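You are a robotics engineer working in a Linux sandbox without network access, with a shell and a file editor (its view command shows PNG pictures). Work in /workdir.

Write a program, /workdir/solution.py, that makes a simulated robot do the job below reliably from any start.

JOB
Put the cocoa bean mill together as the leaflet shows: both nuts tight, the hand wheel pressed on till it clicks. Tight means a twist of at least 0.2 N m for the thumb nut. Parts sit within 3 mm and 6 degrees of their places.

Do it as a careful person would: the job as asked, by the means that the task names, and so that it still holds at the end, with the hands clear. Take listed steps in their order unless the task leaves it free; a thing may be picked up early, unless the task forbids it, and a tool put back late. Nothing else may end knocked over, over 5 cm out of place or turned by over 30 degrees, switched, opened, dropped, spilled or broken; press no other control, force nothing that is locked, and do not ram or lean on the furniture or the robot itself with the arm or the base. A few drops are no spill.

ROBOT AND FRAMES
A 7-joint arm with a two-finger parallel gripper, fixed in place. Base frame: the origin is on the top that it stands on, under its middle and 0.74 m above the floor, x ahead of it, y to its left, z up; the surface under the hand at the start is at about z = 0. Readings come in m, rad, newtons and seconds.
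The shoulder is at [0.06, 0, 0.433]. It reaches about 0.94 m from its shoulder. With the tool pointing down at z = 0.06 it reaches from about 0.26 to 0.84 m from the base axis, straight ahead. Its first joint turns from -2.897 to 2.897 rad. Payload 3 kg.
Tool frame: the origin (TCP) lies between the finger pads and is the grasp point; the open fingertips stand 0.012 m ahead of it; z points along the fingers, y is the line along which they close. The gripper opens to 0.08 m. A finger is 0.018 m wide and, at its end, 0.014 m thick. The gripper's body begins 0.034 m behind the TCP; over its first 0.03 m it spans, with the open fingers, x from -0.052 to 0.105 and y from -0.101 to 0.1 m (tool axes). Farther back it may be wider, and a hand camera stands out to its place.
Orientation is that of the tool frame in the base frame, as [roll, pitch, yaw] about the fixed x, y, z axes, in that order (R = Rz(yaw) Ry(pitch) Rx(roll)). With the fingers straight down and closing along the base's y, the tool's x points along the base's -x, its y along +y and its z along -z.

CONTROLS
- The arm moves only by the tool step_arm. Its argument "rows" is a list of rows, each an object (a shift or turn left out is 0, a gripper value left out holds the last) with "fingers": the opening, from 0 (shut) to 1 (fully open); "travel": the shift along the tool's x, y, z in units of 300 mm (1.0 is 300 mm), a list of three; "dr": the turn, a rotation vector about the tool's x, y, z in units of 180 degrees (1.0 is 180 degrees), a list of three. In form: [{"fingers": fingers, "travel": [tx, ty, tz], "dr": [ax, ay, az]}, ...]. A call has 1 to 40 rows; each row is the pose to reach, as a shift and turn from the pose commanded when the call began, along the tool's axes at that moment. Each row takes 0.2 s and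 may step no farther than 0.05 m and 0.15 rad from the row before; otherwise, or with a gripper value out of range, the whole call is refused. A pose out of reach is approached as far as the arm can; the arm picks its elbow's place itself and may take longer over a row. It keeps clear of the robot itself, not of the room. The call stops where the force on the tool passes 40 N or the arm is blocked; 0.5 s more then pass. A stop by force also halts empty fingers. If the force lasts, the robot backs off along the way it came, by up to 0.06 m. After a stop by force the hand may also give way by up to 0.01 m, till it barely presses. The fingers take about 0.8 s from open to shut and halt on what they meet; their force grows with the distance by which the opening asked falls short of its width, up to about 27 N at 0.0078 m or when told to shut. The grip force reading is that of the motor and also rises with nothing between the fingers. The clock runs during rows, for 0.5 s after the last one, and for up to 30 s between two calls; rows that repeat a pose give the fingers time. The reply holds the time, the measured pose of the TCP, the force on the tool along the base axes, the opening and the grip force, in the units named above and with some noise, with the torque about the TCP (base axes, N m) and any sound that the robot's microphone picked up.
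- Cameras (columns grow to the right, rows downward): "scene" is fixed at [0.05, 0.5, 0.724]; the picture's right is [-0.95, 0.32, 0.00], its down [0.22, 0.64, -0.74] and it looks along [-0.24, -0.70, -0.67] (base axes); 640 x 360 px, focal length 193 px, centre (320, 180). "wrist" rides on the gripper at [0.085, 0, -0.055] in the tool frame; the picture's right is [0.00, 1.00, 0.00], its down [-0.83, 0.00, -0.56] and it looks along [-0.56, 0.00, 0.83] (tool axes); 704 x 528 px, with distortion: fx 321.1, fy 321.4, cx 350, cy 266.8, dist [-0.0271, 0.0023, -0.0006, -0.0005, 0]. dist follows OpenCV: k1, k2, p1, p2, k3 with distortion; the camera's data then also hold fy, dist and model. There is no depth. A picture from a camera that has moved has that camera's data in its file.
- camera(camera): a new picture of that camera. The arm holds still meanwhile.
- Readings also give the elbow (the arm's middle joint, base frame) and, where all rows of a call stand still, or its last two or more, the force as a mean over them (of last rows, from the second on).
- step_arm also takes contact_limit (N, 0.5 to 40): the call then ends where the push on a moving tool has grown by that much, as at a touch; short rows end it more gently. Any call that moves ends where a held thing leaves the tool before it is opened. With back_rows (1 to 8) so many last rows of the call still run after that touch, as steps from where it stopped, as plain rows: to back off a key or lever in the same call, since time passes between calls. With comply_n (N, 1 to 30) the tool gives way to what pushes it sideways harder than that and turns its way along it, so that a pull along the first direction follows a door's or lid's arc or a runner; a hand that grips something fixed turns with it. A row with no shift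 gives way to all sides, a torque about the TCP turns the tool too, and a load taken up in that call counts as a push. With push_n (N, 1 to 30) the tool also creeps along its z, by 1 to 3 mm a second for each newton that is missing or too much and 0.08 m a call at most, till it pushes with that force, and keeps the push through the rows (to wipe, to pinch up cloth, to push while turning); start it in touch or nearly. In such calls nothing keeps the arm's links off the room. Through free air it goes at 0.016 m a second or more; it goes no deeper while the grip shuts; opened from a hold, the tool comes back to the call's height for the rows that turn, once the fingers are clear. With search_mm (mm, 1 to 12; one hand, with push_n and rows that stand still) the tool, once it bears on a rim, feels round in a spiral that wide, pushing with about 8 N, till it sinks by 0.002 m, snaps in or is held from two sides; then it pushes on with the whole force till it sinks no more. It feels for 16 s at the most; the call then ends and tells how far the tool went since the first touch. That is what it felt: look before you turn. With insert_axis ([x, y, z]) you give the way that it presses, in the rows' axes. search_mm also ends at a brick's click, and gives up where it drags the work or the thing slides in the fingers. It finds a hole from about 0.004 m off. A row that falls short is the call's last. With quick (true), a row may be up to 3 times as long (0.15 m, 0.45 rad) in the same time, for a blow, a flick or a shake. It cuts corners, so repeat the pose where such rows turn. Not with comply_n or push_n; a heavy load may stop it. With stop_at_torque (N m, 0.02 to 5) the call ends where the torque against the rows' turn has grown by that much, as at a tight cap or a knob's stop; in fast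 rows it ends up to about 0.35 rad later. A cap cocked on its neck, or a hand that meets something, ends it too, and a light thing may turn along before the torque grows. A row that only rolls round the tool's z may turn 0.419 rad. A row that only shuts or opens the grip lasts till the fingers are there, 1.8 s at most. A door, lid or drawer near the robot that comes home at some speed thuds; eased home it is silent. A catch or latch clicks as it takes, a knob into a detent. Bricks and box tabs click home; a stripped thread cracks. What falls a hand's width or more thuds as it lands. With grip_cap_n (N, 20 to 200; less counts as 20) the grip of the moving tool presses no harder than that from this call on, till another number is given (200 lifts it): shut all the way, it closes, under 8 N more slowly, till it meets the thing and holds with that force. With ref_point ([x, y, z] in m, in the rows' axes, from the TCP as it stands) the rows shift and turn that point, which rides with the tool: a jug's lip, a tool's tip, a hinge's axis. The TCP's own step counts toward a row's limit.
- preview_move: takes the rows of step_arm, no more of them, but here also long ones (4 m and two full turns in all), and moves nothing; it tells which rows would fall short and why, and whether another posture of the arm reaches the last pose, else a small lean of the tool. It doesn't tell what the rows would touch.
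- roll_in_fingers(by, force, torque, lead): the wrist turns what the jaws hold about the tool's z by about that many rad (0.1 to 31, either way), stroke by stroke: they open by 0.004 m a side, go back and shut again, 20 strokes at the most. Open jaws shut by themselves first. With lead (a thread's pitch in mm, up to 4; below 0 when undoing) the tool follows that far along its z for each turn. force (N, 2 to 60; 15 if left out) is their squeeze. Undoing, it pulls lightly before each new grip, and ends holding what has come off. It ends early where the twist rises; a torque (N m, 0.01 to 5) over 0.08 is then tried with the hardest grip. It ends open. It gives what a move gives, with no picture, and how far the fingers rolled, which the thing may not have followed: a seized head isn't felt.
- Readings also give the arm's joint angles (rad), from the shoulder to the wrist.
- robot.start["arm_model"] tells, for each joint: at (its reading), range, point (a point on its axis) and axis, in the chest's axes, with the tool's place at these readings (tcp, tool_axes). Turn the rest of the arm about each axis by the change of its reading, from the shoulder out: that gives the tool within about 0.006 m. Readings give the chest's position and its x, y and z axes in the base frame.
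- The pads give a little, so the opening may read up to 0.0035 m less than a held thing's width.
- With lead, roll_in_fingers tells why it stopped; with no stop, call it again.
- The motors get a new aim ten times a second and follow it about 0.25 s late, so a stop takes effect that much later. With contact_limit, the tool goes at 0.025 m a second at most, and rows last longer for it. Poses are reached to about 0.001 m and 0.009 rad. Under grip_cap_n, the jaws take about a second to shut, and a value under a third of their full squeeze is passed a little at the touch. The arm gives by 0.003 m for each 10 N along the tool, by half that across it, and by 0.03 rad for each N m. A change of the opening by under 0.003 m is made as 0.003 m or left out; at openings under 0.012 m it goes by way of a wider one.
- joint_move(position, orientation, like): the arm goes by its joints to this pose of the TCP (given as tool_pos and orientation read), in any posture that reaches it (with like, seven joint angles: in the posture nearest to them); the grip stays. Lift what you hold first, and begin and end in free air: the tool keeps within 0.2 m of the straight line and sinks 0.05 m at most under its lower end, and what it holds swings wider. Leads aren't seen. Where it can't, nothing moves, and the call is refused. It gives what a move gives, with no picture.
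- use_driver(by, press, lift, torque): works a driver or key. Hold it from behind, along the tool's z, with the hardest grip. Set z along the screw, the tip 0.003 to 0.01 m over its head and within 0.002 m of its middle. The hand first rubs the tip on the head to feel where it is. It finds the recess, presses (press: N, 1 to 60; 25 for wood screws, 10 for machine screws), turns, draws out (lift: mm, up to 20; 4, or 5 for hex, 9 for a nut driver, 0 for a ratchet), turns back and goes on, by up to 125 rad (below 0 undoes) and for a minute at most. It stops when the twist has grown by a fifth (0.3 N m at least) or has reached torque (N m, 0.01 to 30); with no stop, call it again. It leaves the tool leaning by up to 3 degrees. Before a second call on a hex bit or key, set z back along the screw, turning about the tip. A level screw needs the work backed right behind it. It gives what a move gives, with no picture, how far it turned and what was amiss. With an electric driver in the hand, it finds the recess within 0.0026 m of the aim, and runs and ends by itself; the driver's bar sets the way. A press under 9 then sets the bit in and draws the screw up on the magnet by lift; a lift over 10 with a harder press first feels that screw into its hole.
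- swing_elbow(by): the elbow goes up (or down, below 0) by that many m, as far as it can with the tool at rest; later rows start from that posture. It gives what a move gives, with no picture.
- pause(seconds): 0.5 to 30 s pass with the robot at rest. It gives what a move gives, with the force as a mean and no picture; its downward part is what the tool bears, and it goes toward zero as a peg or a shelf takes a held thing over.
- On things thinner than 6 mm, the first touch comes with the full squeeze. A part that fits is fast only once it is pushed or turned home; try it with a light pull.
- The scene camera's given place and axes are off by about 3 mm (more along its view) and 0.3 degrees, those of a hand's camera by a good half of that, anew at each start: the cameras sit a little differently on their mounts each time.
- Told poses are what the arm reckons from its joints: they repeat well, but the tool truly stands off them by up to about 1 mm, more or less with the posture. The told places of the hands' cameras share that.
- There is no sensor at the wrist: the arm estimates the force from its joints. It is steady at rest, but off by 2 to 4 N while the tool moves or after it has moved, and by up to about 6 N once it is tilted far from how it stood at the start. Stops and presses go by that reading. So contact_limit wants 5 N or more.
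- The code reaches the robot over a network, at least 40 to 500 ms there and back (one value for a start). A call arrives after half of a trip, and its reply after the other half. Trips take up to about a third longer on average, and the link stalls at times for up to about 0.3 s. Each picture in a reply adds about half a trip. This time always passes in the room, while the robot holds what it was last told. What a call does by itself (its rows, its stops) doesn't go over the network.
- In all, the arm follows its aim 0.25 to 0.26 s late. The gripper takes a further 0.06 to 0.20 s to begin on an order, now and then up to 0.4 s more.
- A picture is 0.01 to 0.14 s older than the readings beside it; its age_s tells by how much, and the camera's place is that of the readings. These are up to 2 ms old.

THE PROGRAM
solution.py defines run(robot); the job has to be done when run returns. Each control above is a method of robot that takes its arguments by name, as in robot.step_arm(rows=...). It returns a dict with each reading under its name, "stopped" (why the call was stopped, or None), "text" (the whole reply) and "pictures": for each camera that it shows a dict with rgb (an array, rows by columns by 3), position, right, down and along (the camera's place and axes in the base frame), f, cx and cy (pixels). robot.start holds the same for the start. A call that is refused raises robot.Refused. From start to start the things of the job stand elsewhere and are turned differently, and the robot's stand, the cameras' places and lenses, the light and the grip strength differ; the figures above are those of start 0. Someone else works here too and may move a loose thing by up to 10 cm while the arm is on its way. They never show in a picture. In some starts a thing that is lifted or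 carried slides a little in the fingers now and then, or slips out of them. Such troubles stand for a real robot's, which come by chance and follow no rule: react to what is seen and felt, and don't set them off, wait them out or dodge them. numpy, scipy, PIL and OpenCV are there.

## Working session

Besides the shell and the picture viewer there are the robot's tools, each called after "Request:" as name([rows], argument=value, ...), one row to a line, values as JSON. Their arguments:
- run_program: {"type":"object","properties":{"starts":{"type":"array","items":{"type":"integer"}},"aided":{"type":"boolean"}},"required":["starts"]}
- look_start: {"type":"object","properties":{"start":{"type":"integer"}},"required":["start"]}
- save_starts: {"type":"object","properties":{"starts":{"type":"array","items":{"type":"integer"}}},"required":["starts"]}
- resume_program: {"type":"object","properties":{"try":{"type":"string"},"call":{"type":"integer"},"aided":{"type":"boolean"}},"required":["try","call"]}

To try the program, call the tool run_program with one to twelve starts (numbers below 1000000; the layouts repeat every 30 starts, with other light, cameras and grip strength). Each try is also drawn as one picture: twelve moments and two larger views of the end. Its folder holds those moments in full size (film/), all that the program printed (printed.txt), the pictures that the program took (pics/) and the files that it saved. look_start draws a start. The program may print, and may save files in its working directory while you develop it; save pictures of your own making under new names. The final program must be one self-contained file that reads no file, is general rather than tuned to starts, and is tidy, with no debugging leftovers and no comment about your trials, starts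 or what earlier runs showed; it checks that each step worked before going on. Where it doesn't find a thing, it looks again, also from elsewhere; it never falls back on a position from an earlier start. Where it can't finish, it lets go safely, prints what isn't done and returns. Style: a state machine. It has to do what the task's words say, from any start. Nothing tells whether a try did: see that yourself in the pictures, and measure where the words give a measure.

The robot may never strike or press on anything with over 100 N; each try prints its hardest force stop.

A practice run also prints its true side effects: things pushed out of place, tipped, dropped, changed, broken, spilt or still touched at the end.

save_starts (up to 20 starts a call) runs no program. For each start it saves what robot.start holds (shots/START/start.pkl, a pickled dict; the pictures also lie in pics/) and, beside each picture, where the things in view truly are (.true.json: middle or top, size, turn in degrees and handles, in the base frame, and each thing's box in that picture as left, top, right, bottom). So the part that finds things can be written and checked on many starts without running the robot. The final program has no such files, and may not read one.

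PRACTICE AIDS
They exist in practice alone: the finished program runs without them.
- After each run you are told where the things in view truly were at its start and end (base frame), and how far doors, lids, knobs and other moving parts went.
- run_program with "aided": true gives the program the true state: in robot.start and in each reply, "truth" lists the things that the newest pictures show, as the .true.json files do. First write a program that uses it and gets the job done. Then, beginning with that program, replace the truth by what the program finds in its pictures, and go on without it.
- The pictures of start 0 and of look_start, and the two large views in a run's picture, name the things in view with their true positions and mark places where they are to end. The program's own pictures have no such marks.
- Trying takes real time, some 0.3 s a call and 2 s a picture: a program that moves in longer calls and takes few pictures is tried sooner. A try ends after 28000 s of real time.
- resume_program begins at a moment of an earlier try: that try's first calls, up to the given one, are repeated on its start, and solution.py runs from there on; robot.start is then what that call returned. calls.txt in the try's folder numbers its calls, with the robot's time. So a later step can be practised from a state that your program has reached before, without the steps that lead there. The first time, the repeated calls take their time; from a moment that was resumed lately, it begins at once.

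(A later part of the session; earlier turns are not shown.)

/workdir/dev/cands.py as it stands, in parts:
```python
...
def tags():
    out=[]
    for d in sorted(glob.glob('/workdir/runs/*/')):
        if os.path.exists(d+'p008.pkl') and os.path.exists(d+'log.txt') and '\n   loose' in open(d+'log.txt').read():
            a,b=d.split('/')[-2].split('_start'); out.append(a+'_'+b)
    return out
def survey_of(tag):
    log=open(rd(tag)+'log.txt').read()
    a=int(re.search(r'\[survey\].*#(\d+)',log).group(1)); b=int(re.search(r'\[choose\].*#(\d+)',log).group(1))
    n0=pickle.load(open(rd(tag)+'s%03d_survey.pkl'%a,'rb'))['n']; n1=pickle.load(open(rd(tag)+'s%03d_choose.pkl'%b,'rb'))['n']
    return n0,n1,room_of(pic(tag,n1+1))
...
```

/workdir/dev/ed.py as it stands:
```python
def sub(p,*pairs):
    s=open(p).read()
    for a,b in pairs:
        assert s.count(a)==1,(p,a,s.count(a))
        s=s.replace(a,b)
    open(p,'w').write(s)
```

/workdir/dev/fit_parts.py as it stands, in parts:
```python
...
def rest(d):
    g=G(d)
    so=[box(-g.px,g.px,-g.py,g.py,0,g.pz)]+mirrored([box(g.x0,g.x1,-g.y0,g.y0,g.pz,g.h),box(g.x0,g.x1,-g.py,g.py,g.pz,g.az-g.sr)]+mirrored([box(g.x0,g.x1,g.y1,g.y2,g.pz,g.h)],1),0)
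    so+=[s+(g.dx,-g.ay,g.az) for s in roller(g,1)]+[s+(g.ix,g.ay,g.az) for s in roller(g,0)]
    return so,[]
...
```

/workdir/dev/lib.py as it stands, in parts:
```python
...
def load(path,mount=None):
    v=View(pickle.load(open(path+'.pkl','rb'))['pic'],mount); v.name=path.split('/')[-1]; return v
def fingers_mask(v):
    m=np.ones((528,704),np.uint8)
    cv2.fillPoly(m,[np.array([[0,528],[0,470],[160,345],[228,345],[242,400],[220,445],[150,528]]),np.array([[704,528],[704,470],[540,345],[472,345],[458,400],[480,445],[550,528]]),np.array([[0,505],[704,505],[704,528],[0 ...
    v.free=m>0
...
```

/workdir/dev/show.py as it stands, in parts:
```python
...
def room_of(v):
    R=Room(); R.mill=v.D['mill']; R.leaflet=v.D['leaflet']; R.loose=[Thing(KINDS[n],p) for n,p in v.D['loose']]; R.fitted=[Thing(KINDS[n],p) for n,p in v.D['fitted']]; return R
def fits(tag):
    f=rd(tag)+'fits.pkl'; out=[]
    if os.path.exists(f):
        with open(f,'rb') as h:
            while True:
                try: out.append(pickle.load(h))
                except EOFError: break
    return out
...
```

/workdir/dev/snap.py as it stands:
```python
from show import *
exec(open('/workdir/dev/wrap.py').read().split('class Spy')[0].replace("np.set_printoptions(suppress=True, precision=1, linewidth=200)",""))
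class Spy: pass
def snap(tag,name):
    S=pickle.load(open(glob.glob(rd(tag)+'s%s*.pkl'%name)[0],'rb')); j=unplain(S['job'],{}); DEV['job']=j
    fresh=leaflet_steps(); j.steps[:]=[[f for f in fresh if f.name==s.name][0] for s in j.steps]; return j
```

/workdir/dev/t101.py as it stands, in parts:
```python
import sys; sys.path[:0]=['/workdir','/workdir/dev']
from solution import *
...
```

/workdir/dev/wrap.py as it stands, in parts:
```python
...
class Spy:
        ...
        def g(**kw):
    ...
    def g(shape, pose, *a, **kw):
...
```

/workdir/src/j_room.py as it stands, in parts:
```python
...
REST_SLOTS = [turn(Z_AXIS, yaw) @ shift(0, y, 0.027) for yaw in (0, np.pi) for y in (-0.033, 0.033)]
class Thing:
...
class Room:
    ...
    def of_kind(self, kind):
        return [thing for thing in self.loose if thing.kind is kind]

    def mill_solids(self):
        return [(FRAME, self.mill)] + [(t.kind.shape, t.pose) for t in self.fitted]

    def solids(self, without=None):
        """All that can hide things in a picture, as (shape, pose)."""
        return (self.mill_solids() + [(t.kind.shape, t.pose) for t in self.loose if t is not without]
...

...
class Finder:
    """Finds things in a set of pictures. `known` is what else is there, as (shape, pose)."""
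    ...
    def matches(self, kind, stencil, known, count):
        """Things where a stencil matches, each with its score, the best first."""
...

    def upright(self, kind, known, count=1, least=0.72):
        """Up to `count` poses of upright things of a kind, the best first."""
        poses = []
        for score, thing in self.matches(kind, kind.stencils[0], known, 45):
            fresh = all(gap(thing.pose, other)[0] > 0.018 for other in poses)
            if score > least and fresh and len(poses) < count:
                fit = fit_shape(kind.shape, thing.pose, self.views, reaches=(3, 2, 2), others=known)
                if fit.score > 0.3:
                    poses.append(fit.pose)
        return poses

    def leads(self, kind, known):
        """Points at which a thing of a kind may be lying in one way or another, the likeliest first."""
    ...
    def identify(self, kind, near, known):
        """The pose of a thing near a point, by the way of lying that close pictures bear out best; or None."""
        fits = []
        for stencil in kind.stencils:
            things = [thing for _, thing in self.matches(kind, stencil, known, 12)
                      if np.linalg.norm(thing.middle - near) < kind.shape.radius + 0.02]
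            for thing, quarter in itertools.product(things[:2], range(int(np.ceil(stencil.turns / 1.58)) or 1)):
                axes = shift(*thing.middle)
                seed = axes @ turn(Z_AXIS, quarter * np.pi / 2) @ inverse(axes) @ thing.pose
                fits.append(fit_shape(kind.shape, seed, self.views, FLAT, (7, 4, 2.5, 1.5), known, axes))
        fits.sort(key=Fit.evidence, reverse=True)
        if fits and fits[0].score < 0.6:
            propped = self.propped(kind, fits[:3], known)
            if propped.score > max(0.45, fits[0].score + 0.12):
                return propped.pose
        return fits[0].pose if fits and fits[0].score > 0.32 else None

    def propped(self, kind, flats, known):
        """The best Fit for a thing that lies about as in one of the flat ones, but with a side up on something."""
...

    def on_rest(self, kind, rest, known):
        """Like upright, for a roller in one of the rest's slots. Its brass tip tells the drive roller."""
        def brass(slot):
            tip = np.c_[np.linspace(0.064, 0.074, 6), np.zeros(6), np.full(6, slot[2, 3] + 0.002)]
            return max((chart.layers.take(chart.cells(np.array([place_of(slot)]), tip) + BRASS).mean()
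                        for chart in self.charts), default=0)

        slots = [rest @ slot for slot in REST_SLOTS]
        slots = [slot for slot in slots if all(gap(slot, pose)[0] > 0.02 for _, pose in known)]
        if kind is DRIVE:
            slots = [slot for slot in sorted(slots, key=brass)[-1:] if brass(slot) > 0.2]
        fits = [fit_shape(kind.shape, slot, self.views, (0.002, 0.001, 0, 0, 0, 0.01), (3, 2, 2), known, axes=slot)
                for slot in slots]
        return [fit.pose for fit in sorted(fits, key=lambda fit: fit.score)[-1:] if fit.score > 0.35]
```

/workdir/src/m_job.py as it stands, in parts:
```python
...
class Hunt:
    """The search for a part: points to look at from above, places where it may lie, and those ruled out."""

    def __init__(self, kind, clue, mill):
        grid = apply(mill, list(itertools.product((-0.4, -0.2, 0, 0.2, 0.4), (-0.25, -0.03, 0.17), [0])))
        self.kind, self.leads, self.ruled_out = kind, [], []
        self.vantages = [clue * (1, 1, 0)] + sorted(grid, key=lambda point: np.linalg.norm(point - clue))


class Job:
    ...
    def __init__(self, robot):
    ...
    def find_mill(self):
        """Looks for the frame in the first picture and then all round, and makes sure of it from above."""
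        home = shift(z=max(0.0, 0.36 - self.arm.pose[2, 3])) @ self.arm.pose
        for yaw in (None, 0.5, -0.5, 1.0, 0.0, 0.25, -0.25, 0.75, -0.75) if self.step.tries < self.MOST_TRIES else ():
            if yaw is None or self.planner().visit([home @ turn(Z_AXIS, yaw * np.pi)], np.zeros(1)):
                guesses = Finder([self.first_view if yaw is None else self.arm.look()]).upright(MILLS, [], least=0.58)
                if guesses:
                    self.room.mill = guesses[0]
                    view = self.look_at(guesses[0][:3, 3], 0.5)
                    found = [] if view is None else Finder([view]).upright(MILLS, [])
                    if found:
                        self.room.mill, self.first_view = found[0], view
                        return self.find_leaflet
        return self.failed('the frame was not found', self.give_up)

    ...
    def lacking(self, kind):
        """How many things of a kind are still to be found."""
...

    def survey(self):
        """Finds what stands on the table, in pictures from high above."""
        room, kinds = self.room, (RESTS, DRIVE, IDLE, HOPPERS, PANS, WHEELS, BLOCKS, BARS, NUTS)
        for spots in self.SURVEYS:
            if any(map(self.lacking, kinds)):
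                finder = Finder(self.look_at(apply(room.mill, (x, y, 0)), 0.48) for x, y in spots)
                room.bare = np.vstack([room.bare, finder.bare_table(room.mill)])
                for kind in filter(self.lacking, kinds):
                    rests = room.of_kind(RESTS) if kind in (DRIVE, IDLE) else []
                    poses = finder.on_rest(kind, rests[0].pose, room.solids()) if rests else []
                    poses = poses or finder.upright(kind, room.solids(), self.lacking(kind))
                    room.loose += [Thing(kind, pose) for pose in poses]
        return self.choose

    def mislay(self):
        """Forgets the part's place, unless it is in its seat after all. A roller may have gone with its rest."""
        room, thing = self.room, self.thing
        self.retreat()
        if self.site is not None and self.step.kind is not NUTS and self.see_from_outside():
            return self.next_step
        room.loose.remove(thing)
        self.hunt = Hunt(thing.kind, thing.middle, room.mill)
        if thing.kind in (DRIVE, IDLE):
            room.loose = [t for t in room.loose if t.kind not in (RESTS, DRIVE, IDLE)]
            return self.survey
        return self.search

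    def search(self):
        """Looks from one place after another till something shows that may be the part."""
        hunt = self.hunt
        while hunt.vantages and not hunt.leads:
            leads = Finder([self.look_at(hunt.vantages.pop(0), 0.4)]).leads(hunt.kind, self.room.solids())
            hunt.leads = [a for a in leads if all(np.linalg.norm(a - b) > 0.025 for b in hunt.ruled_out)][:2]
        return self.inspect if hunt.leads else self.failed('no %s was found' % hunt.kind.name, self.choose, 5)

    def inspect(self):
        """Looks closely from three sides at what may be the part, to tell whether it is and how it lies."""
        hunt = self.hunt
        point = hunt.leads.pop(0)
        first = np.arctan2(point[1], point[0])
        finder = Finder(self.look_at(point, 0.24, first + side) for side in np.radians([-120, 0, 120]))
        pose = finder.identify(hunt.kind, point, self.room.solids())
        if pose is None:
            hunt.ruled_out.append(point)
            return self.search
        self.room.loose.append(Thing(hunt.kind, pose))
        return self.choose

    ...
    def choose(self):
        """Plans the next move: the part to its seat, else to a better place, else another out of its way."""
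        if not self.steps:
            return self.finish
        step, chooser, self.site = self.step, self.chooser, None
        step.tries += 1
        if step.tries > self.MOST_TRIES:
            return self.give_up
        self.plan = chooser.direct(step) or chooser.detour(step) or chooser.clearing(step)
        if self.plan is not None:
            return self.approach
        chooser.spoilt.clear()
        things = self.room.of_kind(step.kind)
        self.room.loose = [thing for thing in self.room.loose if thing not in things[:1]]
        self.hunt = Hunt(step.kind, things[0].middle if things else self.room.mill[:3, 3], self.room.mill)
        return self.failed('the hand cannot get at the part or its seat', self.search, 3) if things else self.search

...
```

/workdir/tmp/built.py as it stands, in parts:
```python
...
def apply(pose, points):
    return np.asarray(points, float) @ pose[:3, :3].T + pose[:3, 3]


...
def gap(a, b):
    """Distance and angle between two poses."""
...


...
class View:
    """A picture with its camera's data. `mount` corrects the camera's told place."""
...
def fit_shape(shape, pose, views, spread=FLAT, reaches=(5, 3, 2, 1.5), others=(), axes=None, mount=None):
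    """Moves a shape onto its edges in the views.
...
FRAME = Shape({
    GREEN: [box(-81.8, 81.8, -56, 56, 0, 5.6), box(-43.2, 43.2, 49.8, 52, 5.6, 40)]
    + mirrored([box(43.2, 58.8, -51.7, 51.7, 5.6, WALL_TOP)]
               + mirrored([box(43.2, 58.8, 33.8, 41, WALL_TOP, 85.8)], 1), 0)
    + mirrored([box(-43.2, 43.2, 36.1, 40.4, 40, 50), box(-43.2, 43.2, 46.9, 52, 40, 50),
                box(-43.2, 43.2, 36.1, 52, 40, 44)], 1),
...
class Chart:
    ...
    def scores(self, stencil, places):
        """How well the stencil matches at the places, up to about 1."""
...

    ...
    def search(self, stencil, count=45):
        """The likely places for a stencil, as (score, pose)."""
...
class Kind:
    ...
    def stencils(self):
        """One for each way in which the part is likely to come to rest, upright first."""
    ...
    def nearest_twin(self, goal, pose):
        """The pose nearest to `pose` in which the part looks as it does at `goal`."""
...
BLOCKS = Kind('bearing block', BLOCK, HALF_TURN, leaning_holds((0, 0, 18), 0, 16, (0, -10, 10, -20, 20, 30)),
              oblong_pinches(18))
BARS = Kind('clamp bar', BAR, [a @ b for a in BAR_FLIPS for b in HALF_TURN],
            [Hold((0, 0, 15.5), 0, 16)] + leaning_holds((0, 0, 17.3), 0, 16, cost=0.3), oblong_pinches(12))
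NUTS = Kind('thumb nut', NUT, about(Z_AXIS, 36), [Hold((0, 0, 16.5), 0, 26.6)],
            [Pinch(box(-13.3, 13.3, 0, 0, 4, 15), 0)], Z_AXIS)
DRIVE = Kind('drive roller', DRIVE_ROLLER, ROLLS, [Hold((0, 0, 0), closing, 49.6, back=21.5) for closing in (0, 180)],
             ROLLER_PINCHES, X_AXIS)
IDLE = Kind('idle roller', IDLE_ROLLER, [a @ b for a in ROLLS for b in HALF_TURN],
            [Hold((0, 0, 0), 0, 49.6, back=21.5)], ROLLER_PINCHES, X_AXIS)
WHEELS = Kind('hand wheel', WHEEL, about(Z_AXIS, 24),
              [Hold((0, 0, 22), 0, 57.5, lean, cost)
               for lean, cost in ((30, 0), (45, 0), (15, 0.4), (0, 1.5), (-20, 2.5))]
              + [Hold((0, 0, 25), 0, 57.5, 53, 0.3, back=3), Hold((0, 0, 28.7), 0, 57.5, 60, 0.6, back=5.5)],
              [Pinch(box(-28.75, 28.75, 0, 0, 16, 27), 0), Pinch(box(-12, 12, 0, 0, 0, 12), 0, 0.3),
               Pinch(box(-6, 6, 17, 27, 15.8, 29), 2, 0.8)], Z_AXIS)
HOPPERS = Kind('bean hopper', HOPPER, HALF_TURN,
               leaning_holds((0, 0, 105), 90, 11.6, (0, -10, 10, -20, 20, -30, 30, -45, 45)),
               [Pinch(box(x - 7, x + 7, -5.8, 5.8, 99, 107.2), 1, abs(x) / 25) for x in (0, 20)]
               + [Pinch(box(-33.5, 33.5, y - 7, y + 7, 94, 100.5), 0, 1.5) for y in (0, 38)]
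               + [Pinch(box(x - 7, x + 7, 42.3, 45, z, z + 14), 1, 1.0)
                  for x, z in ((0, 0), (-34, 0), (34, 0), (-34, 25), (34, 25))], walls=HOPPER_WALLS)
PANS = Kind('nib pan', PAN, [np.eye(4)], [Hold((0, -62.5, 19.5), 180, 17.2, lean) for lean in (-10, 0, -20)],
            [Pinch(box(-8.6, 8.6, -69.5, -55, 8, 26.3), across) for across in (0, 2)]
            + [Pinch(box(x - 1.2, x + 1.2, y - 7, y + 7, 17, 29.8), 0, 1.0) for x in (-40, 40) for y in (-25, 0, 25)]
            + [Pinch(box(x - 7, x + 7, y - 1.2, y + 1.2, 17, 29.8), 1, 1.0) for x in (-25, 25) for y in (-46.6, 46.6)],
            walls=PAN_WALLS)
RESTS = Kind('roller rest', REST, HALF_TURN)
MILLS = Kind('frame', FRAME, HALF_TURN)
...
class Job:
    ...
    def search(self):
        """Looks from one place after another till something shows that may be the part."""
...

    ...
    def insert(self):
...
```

View /workdir/tmp/a.png

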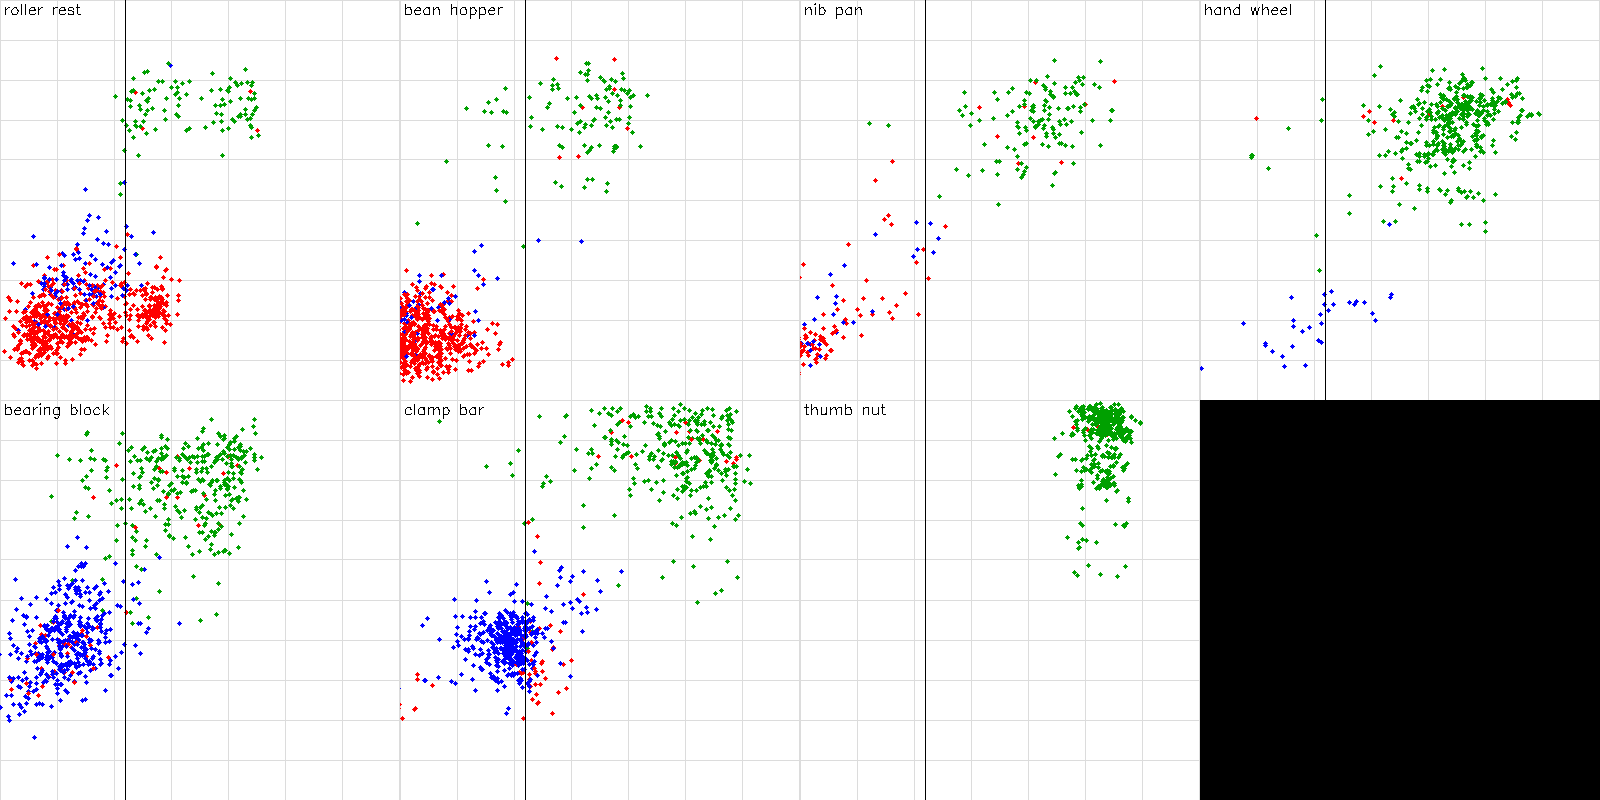

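```bash
cd /workdir && export OMP_NUM_THREADS=1 OPENBLAS_NUM_THREADS=1 && python3 - <<'EOF'
import sys; sys.path.insert(0,'/workdir/dev')
from ed import sub
sub('src/j_room.py',
('''    def upright(self, kind, known, count=1, least=0.72):
        """Up to `count` poses of upright things of a kind, the best first."""
        poses = []
        for score, thing in self.matches(kind, kind.stencils[0], known, 45):
            fresh = all(gap(thing.pose, other)[0] > 0.018 for other in poses)
            if score > least and fresh and len(poses) < count:
                fit = fit_shape(kind.shape, thing.pose, self.views, reaches=(3, 2, 2), others=known)
                if fit.score > 0.3:
                    poses.append(fit.pose)
        return poses
''','''    def upright(self, kind, known, count=1, least=1.25):
        """Up to `count` poses of upright things of a kind, rated by the sum of their stencil's and edges' scores."""
        rated, poses = [], []
        for score, thing in self.matches(kind, kind.stencils[0], known, 45)[:12 * count]:
            fit = fit_shape(kind.shape, thing.pose, self.views, reaches=(3, 2, 2), others=known)
            rated.append((score + fit.score, fit.pose))
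        for rating, pose in sorted(rated, key=lambda match: -match[0]):
            if rating > least and all(gap(pose, other)[0] > 0.018 for other in poses):
                poses.append(pose)
        return poses[:count]
'''))
EOF
cd dev && cat > mill1.py <<'EOF'
from cands import *
def one(tag):
    log=open(rd(tag)+'log.txt').read()
    a=int(re.search(r'\[find_leaflet\].*#(\d+)',log).group(1)); n=pickle.load(open(rd(tag)+'s%03d_find_leaflet.pkl'%a,'rb'))['n']
    ref=survey_of(tag)[2].mill; V=[pic(tag,n)]; F=Finder(V); out=[]
    for s,t in F.matches(MILLS,MILLS.stencils[0],[],45)[:12]:
        f=fit_shape(FRAME,t.pose,V,reaches=(3,2,2)); g=gap(MILLS.nearest_twin(ref,f.pose),f.pose)
        out.append('%.2f+%.2f %s'%(s,f.score,'OK' if g[0]<0.012 and g[1]<0.1 else 'x'))
    return tag,n,out[:4]
if __name__=='__main__':
    with Pool(2) as P:
        for r in P.map(one,tags(),1): print(r)
    for f in sorted(glob.glob('/workdir/shots/*/start.pkl')):
        S=pickle.load(open(f,'rb')); v=View(S['pictures']['wrist']); fingers_mask(v); F=Finder([v]); out=[]
        for s,t in F.matches(MILLS,MILLS.stencils[0],[],45)[:12]:
            ft=fit_shape(FRAME,t.pose,[v],reaches=(3,2,2)); out.append('%.2f+%.2f %s'%(s,ft.score,np.round(ft.pose[:2,3],2)))
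        print(f.split('/')[-2],out[:3])
EOF
python3 mill1.py
```

```text
('021_60', 1, ['0.92+0.75 OK', '0.44+0.26 x', '0.40+0.21 x', '0.37+0.25 x'])
('021_61', 1, ['0.92+0.75 OK', '0.43+0.24 x'])
('021_62', 3, ['0.90+0.81 OK', '0.45+0.28 x'])
('021_63', 1, ['0.93+0.72 OK', '0.41+0.22 x', '0.40+0.19 x'])
('021_64', 1, ['0.93+0.71 OK', '0.37+0.12 x', '0.36+0.19 x'])
('021_65', 3, ['0.93+0.82 OK', '0.47+0.28 x'])
('021_66', 1, ['0.93+0.73 OK', '0.39+0.17 x', '0.37+0.13 x'])
('021_67', 1, ['0.93+0.81 OK', '0.42+0.23 x', '0.40+0.22 x', '0.39+0.23 x'])
('021_68', 1, ['0.93+0.78 OK', '0.43+0.25 x', '0.40+0.22 x'])
('021_69', 1, ['0.91+0.76 OK', '0.46+0.27 x', '0.39+0.20 x', '0.39+0.22 x'])
('021_70', 1, ['0.90+0.77 OK', '0.44+0.26 x', '0.39+0.23 x'])
('021_71', 1, ['0.90+0.81 OK', '0.45+0.31 x'])
('022_70', 1, ['0.90+0.75 OK', '0.44+0.26 x', '0.39+0.22 x'])
('022_72', 1, ['0.93+0.76 OK', '0.44+0.29 x', '0.41+0.28 x'])
('022_73', 2, ['0.92+0.74 OK', '0.41+0.22 x'])
('022_74', 1, ['0.92+0.79 OK', '0.42+0.25 x', '0.40+0.22 x'])
('022_75', 1, ['0.92+0.78 OK', '0.41+0.21 x', '0.40+0.24 x', '0.36+0.12 x'])
('022_76', 3, ['0.93+0.80 OK', '0.42+0.23 x', '0.41+0.15 x', '0.41+0.22 x'])
('022_77', 1, ['0.93+0.77 OK', '0.40+0.20 x', '0.37+0.13 x'])
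('022_78', 1, ['0.94+0.80 OK', '0.45+0.25 x', '0.41+0.22 x'])
('022_79', 1, ['0.91+0.80 OK', '0.51+0.30 x', '0.38+0.17 x'])
('022_80', 1, ['0.90+0.79 OK', '0.44+0.27 x'])
('022_81', 3, ['0.95+0.73 OK', '0.42+0.12 x', '0.40+0.22 x', '0.35+0.09 x'])
('022_82', 2, ['0.91+0.77 OK', '0.44+0.29 x', '0.38+0.20 x'])
('025_100', 2, ['0.91+0.77 OK', '0.44+0.24 x', '0.41+0.31 x'])
('025_83', 1, ['0.93+0.81 OK', '0.41+0.24 x', '0.41+0.22 x'])
('025_84', 2, ['0.91+0.76 OK', '0.43+0.19 x', '0.41+0.21 x', '0.37+0.10 x'])
('025_85', 1, ['0.93+0.77 OK', '0.41+0.19 x', '0.41+0.27 x'])
('025_86', 3, ['0.93+0.82 OK', '0.43+0.32 x', '0.40+0.26 x', '0.39+0.17 x'])
('025_87', 1, ['0.90+0.80 OK', '0.45+0.25 x', '0.41+0.25 x'])
('025_88', 1, ['0.92+0.82 OK', '0.46+0.30 x'])
('025_89', 1, ['0.92+0.81 OK', '0.41+0.21 x', '0.40+0.23 x'])
('025_90', 1, ['0.92+0.76 OK', '0.46+0.24 x', '0.42+0.24 x'])
('025_91', 1, ['0.91+0.75 OK', '0.42+0.23 x'])
('025_92', 3, ['0.91+0.81 OK', '0.46+0.30 x', '0.32+0.27 x'])
('025_93', 1, ['0.93+0.80 OK', '0.40+0.26 x', '0.40+0.21 x', '0.37+0.13 x'])
('027_101', 1, ['0.89+0.74 OK', '0.45+0.28 x', '0.43+0.27 x', '0.37+0.11 x'])
('027_103', 1, ['0.92+0.73 OK', '0.37+0.10 x'])
('027_113', 1, ['0.93+0.82 OK', '0.44+0.27 x', '0.41+0.21 x'])
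('027_114', 1, ['0.92+0.76 OK', '0.45+0.27 x', '0.41+0.22 x', '0.36+0.12 x'])
('027_115', 1, ['0.93+0.82 OK', '0.42+0.24 x', '0.39+0.26 x'])
('027_116', 1, ['0.93+0.78 OK', '0.46+0.29 x', '0.42+0.27 x'])
('027_117', 1, ['0.90+0.74 OK', '0.43+0.23 x', '0.41+0.25 x'])
('027_118', 1, ['0.94+0.81 OK', '0.45+0.29 x', '0.41+0.26 x'])
('027_119', 2, ['0.92+0.75 OK', '0.42+0.20 x', '0.40+0.21 x'])
('027_120', 1, ['0.92+0.79 OK', '0.46+0.33 x', '0.41+0.26 x', '0.39+0.27 x'])
('027_121', 1, ['0.91+0.77 OK', '0.43+0.24 x'])
('027_122', 2, ['0.91+0.77 OK', '0.43+0.27 x', '0.42+0.24 x'])
('029_123', 1, ['0.94+0.71 OK', '0.41+0.19 x', '0.38+0.11 x'])
('029_124', 3, ['0.93+0.85 OK'])
('029_125', 1, ['0.91+0.77 OK', '0.41+0.20 x', '0.40+0.23 x', '0.37+0.13 x'])
('029_126', 1, ['0.93+0.79 OK', '0.39+0.23 x'])
('029_127', 1, ['0.94+0.76 OK', '0.94+0.76 OK', '0.42+0.27 x'])
('029_128', 1, ['0.92+0.72 OK', '0.42+0.23 x', '0.40+0.22 x'])
('029_129', 1, ['0.92+0.77 OK', '0.43+0.29 x', '0.41+0.33 x', '0.37+0.12 x'])
('029_130', 1, ['0.91+0.71 OK', '0.45+0.17 x', '0.42+0.29 x'])
('029_131', 1, ['0.91+0.74 OK', '0.44+0.28 x', '0.43+0.29 x', '0.38+0.11 x'])
('029_132', 1, ['0.93+0.79 OK', '0.44+0.32 x', '0.42+0.29 x'])
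('029_133', 1, ['0.91+0.79 OK', '0.41+0.25 x', '0.38+0.22 x'])
('029_134', 1, ['0.93+0.74 OK', '0.41+0.22 x', '0.41+0.21 x'])
0 ['0.71+0.66 [ 0.49 -0.12]', '0.45+0.16 [ 0.52 -0.16]', '0.39+0.10 [ 0.46 -0.06]']
1 ['0.83+0.77 [0.47 0.28]', '0.38+0.14 [0.43 0.25]', '0.38+0.20 [0.53 0.22]']
10 ['0.32+0.08 [ 0.49 -0.01]']
11 ['0.83+0.82 [0.47 0.28]', '0.48+0.26 [0.43 0.24]', '0.46+0.29 [0.5  0.32]']
12 ['0.83+0.76 [0.47 0.28]', '0.44+0.28 [0.5  0.31]', '0.40+0.21 [0.51 0.32]']
13 ['0.80+0.60 [0.27 0.37]', '0.40+0.11 [0.31 0.36]', '0.39+0.24 [0.29 0.4 ]']
14 ['0.72+0.74 [ 0.47 -0.27]', '0.40+0.18 [ 0.41 -0.29]', '0.39+0.20 [ 0.53 -0.27]']
15 ['0.76+0.70 [0.27 0.47]', '0.44+0.27 [0.35 0.47]', '0.38+0.18 [0.3 0.4]']
16 ['0.74+0.64 [0.53 0.27]', '0.39+0.14 [0.48 0.22]', '0.36+0.10 [0.6  0.28]']
17 ['0.76+0.61 [0.53 0.17]', '0.39+0.08 [0.47 0.21]', '0.34+0.06 [0.48 0.13]']
18 ['0.75+0.62 [ 0.53 -0.03]', '0.38+0.09 [ 0.48 -0.07]', '0.37+0.17 [ 0.59 -0.03]']
19 ['0.77+0.69 [ 0.49 -0.19]', '0.42+0.18 [ 0.55 -0.15]', '0.37+0.15 [ 0.53 -0.24]']
2 ['0.59+0.54 [0.4  0.21]']
20 ['0.81+0.62 [0.52 0.14]', '0.42+0.13 [0.49 0.11]']
21 ['0.79+0.64 [0.48 0.27]', '0.37+0.10 [0.45 0.23]', '0.37+0.11 [0.43 0.26]']
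22 ['0.80+0.74 [ 0.27 -0.43]', '0.46+0.33 [ 0.36 -0.43]', '0.39+0.16 [ 0.22 -0.46]']
23 ['0.47+0.65 [ 0.47 -0.26]', '0.31+0.14 [ 0.55 -0.19]']
24 ['0.72+0.71 [ 0.53 -0.15]', '0.46+0.20 [ 0.57 -0.19]', '0.36+0.13 [ 0.58 -0.12]']
25 ['0.78+0.52 [0.43 0.17]', '0.40+0.08 [0.46 0.13]']
26 ['0.77+0.63 [ 0.53 -0.22]', '0.41+0.16 [ 0.57 -0.25]', '0.35+0.10 [ 0.51 -0.15]']
27 ['0.83+0.57 [0.45 0.07]', '0.46+0.19 [0.51 0.01]', '0.44+0.14 [0.51 0.02]']
28 ['0.71+0.63 [ 0.53 -0.22]', '0.47+0.23 [ 0.56 -0.26]', '0.41+0.13 [ 0.49 -0.18]']
29 ['0.71+0.77 [ 0.26 -0.48]', '0.37+0.18 [ 0.22 -0.5 ]']
3 ['0.78+0.63 [0.48 0.27]', '0.38+0.15 [0.54 0.27]']
4 ['0.84+0.73 [0.27 0.37]', '0.43+0.25 [0.36 0.37]', '0.41+0.23 [0.34 0.36]']
5 ['0.86+0.73 [0.27 0.47]', '0.46+0.21 [0.36 0.47]', '0.42+0.24 [0.18 0.47]']
6 ['0.76+0.82 [0.48 0.27]', '0.43+0.27 [0.54 0.26]', '0.40+0.15 [0.41 0.27]']
7 ['0.59+0.75 [0.48 0.27]', '0.41+0.20 [0.42 0.28]', '0.36+0.17 [0.43 0.25]']
8 ['0.73+0.64 [0.43 0.27]', '0.36+0.35 [0.43 0.35]']
9 ['0.84+0.59 [0.45 0.14]', '0.47+0.27 [0.51 0.08]', '0.44+0.24 [0.51 0.08]']
```

```bash
cd /workdir && export OMP_NUM_THREADS=1 OPENBLAS_NUM_THREADS=1 && python3 - <<'EOF'
import sys; sys.path.insert(0,'/workdir/dev')
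from ed import sub
sub('src/m_job.py',
('least=0.58','least=1.0'),
('''    def __init__(self, kind, clue, mill):
        grid = apply(mill, list(itertools.product((-0.4, -0.2, 0, 0.2, 0.4), (-0.25, -0.03, 0.17), [0])))
        self.kind, self.leads, self.ruled_out = kind, [], []
''','''    def __init__(self, kind, clue, room):
        grid = apply(room.mill, list(itertools.product((-0.4, -0.2, 0, 0.2, 0.4), (-0.25, -0.03, 0.17), [0])))
        self.kind, self.leads, self.ruled_out = kind, [rest.middle for rest in room.rests_for(kind)], []
'''),
('''                    rests = room.of_kind(RESTS) if kind in (DRIVE, IDLE) else []
                    poses = finder.on_rest(kind, rests[0].pose, room.solids()) if rests else []
                    poses = poses or finder.upright(kind, room.solids(), self.lacking(kind))
''','''                    poses = (finder.on_rest(kind, room.rests_for(kind), room.solids())
                             or finder.upright(kind, room.solids(), self.lacking(kind)))
'''),
('Hunt(thing.kind, thing.middle, room.mill)','Hunt(thing.kind, thing.middle, room)'),
('self.room.mill[:3, 3], self.room.mill)','self.room.mill[:3, 3], self.room)'),
('''        hunt = self.hunt
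        point = hunt.leads.pop(0)
''','''        hunt, room = self.hunt, self.room
        point = hunt.leads.pop(0)
'''),
('''        pose = finder.identify(hunt.kind, point, self.room.solids())
        if pose is None:
            hunt.ruled_out.append(point)
            return self.search
        self.room.loose.append(Thing(hunt.kind, pose))
''','''        poses = (finder.on_rest(hunt.kind, room.rests_for(hunt.kind), room.solids())
                 or finder.identify(hunt.kind, point, room.solids()))
        if not poses:
            hunt.ruled_out.append(point)
            return self.search
        room.loose.append(Thing(hunt.kind, poses[0]))
'''))
sub('src/j_room.py',
('''    def mill_solids(self):
''','''    def rests_for(self, kind):
        return self.of_kind(RESTS) if kind in (DRIVE, IDLE) else []

    def mill_solids(self):
'''),
('''"""The pose of a thing near a point, by the way of lying that close pictures bear out best; or None."""''',
 '''"""Like upright, for one thing near a point, in the way of lying that close pictures bear out best."""'''),
('''                return propped.pose
        return fits[0].pose if fits and fits[0].score > 0.32 else None
''','''                return [propped.pose]
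        return [fit.pose for fit in fits[:1] if fit.score > 0.32]
'''),
('def on_rest(self, kind, rest, known):','def on_rest(self, kind, rests, known):'),
('slots = [rest @ slot for slot in REST_SLOTS]','slots = [rest.pose @ slot for rest in rests for slot in REST_SLOTS]'))
EOF
cd dev && cat > surv2.py <<'EOF'
from cands import *
def one(tag):
    n0,n1,ref=survey_of(tag)
    V=[pic(tag,n) for n in range(n0+1,n0+4)]; F=Finder(V)
    room=room_of(V[0]); out=[]; t0=time.time()
    for kind in (RESTS,DRIVE,IDLE,HOPPERS,PANS,WHEELS,BLOCKS,BARS,NUTS):
        c=2 if kind in (BLOCKS,BARS,NUTS) else 1
        poses=F.on_rest(kind,room.rests_for(kind),room.solids()) or F.upright(kind,room.solids(),c)
        if kind in (DRIVE,IDLE) and poses: out.append('%.2f'%fit_shape(kind.shape,poses[0],V,(0.002, 0.001, 0, 0, 0, 0.01), (3, 2, 2),room.solids(),poses[0]).score)
        room.loose+=[Thing(kind,p) for p in poses]
        if len(poses)<c: out.append('LACK '+kind.name)
        for p in poses:
            g=min([gap(kind.nearest_twin(r.pose,p),p) for r in ref.of_kind(kind)]+[(9,9)])
            if g[0]>0.003 or g[1]>0.06: out.append('DIFF %s %.3f %.2f'%(kind.name,*g))
    return tag,round(time.time()-t0,1),out
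if __name__=='__main__':
    with Pool(2) as P:
        for r in P.map(one,tags(),1): print(r)
EOF
python3 surv2.py
```

```text
('021_60', 2.9, ['DIFF roller rest 9.000 9.00', '0.53', 'DIFF drive roller 9.000 9.00', '0.53', 'DIFF idle roller 9.000 9.00', 'DIFF bean hopper 9.000 9.00', 'DIFF nib pan 9.000 9.00', 'DIFF hand wheel 9.000 9.00', 'DIFF bearing block 9.000 9.00', 'DIFF bearing block 9.000 9.00', 'DIFF clamp bar 9.000 9.00', 'DIFF clamp bar 9.000 9.00', 'DIFF thumb nut 9.000 9.00', 'DIFF thumb nut 9.000 9.00'])
('021_61', 3.0, ['0.55', '0.54', 'DIFF bean hopper 9.000 9.00', 'DIFF nib pan 9.000 9.00', 'DIFF bearing block 0.325 0.19', 'DIFF clamp bar 0.402 0.47'])
('021_62', 3.5, ['DIFF roller rest 0.012 1.56', '0.69', 'DIFF drive roller 9.000 9.00', '0.66', 'DIFF idle roller 0.037 1.56', 'DIFF bean hopper 9.000 9.00'])
('021_63', 3.4, ['0.55', '0.45'])
('021_64', 3.0, ['0.45', '0.49'])
('021_65', 3.0, ['0.63', '0.65'])
('021_66', 3.2, ['0.46', '0.41'])
('021_67', 3.3, ['0.56', '0.64'])
('021_68', 3.1, ['0.54', '0.66'])
('021_69', 3.1, ['0.57', '0.63', 'DIFF bean hopper 9.000 9.00', 'DIFF nib pan 9.000 9.00', 'DIFF clamp bar 0.164 0.19'])
('021_70', 3.2, ['0.58', '0.59', 'DIFF bearing block 0.356 1.33', 'DIFF clamp bar 0.094 0.59'])
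('021_71', 2.8, ['DIFF roller rest 9.000 9.00', '0.74', 'DIFF drive roller 9.000 9.00', '0.67', 'DIFF idle roller 9.000 9.00', 'DIFF bean hopper 9.000 9.00', 'DIFF nib pan 9.000 9.00', 'DIFF hand wheel 9.000 9.00', 'DIFF bearing block 0.401 1.39', 'LACK clamp bar', 'DIFF clamp bar 0.292 1.37'])
('022_70', 3.3, ['0.54', '0.60'])
('022_72', 3.0, ['0.61', '0.62'])
('022_73', 3.1, ['0.48', '0.43'])
('022_74', 2.7, ['0.60', '0.65'])
('022_75', 3.1, ['0.71', '0.66'])
('022_76', 3.0, ['0.59', '0.66'])
('022_77', 3.1, ['0.64', '0.58'])
('022_78', 3.1, ['0.68', '0.65'])
('022_79', 3.1, ['0.63', '0.67'])
('022_80', 3.0, ['0.69', '0.65'])
('022_81', 3.3, ['0.49', '0.52'])
('022_82', 3.2, ['0.52', '0.62'])
('025_100', 3.0, ['0.56', '0.64'])
('025_83', 2.7, ['0.59', '0.63', 'LACK bearing block'])
('025_84', 3.0, ['0.72', '0.63'])
('025_85', 2.9, ['0.54', '0.52'])
('025_86', 3.1, ['0.69', '0.70'])
('025_87', 3.1, ['0.65', '0.64'])
('025_88', 3.0, ['0.57', '0.62'])
('025_89', 3.1, ['0.63', '0.66'])
('025_90', 2.9, ['0.55', '0.60'])
('025_91', 3.1, ['0.56', '0.51'])
('025_92', 3.3, ['0.68', '0.67'])
('025_93', 3.4, ['0.67', '0.66'])
('027_101', 2.9, ['0.56', '0.64', 'LACK clamp bar'])
('027_103', 3.0, ['0.48', '0.47'])
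('027_113', 3.0, ['0.65', '0.70', 'LACK bearing block'])
('027_114', 3.1, ['0.67', '0.68'])
('027_115', 3.0, ['0.65', '0.58'])
('027_116', 2.9, ['0.70', '0.65'])
('027_117', 3.0, ['0.47', '0.46'])
('027_118', 3.1, ['0.54', '0.55'])
('027_119', 2.9, ['0.43', '0.55'])
('027_120', 3.0, ['0.65', '0.59'])
('027_121', 3.1, ['0.60', '0.57'])
('027_122', 3.3, ['0.54', '0.49'])
('029_123', 3.2, ['0.56', '0.58'])
('029_124', 3.2, ['0.65', '0.63'])
('029_125', 3.0, ['0.46', '0.52'])
('029_126', 3.1, ['0.58', '0.64'])
('029_127', 3.3, ['0.61', '0.55'])
('029_128', 3.0, ['0.43', '0.49'])
('029_129', 3.0, ['0.66', '0.68'])
('029_130', 3.1, ['0.47', '0.49'])
('029_131', 2.8, ['0.56', '0.49', 'LACK clamp bar'])
('029_132', 2.9, ['0.66', '0.68'])
('029_133', 3.0, ['DIFF roller rest 0.014 1.56', '0.64', 'DIFF drive roller 9.000 9.00', '0.60', 'DIFF idle roller 0.034 1.56'])
('029_134', 2.9, ['0.61', '0.61'])
```

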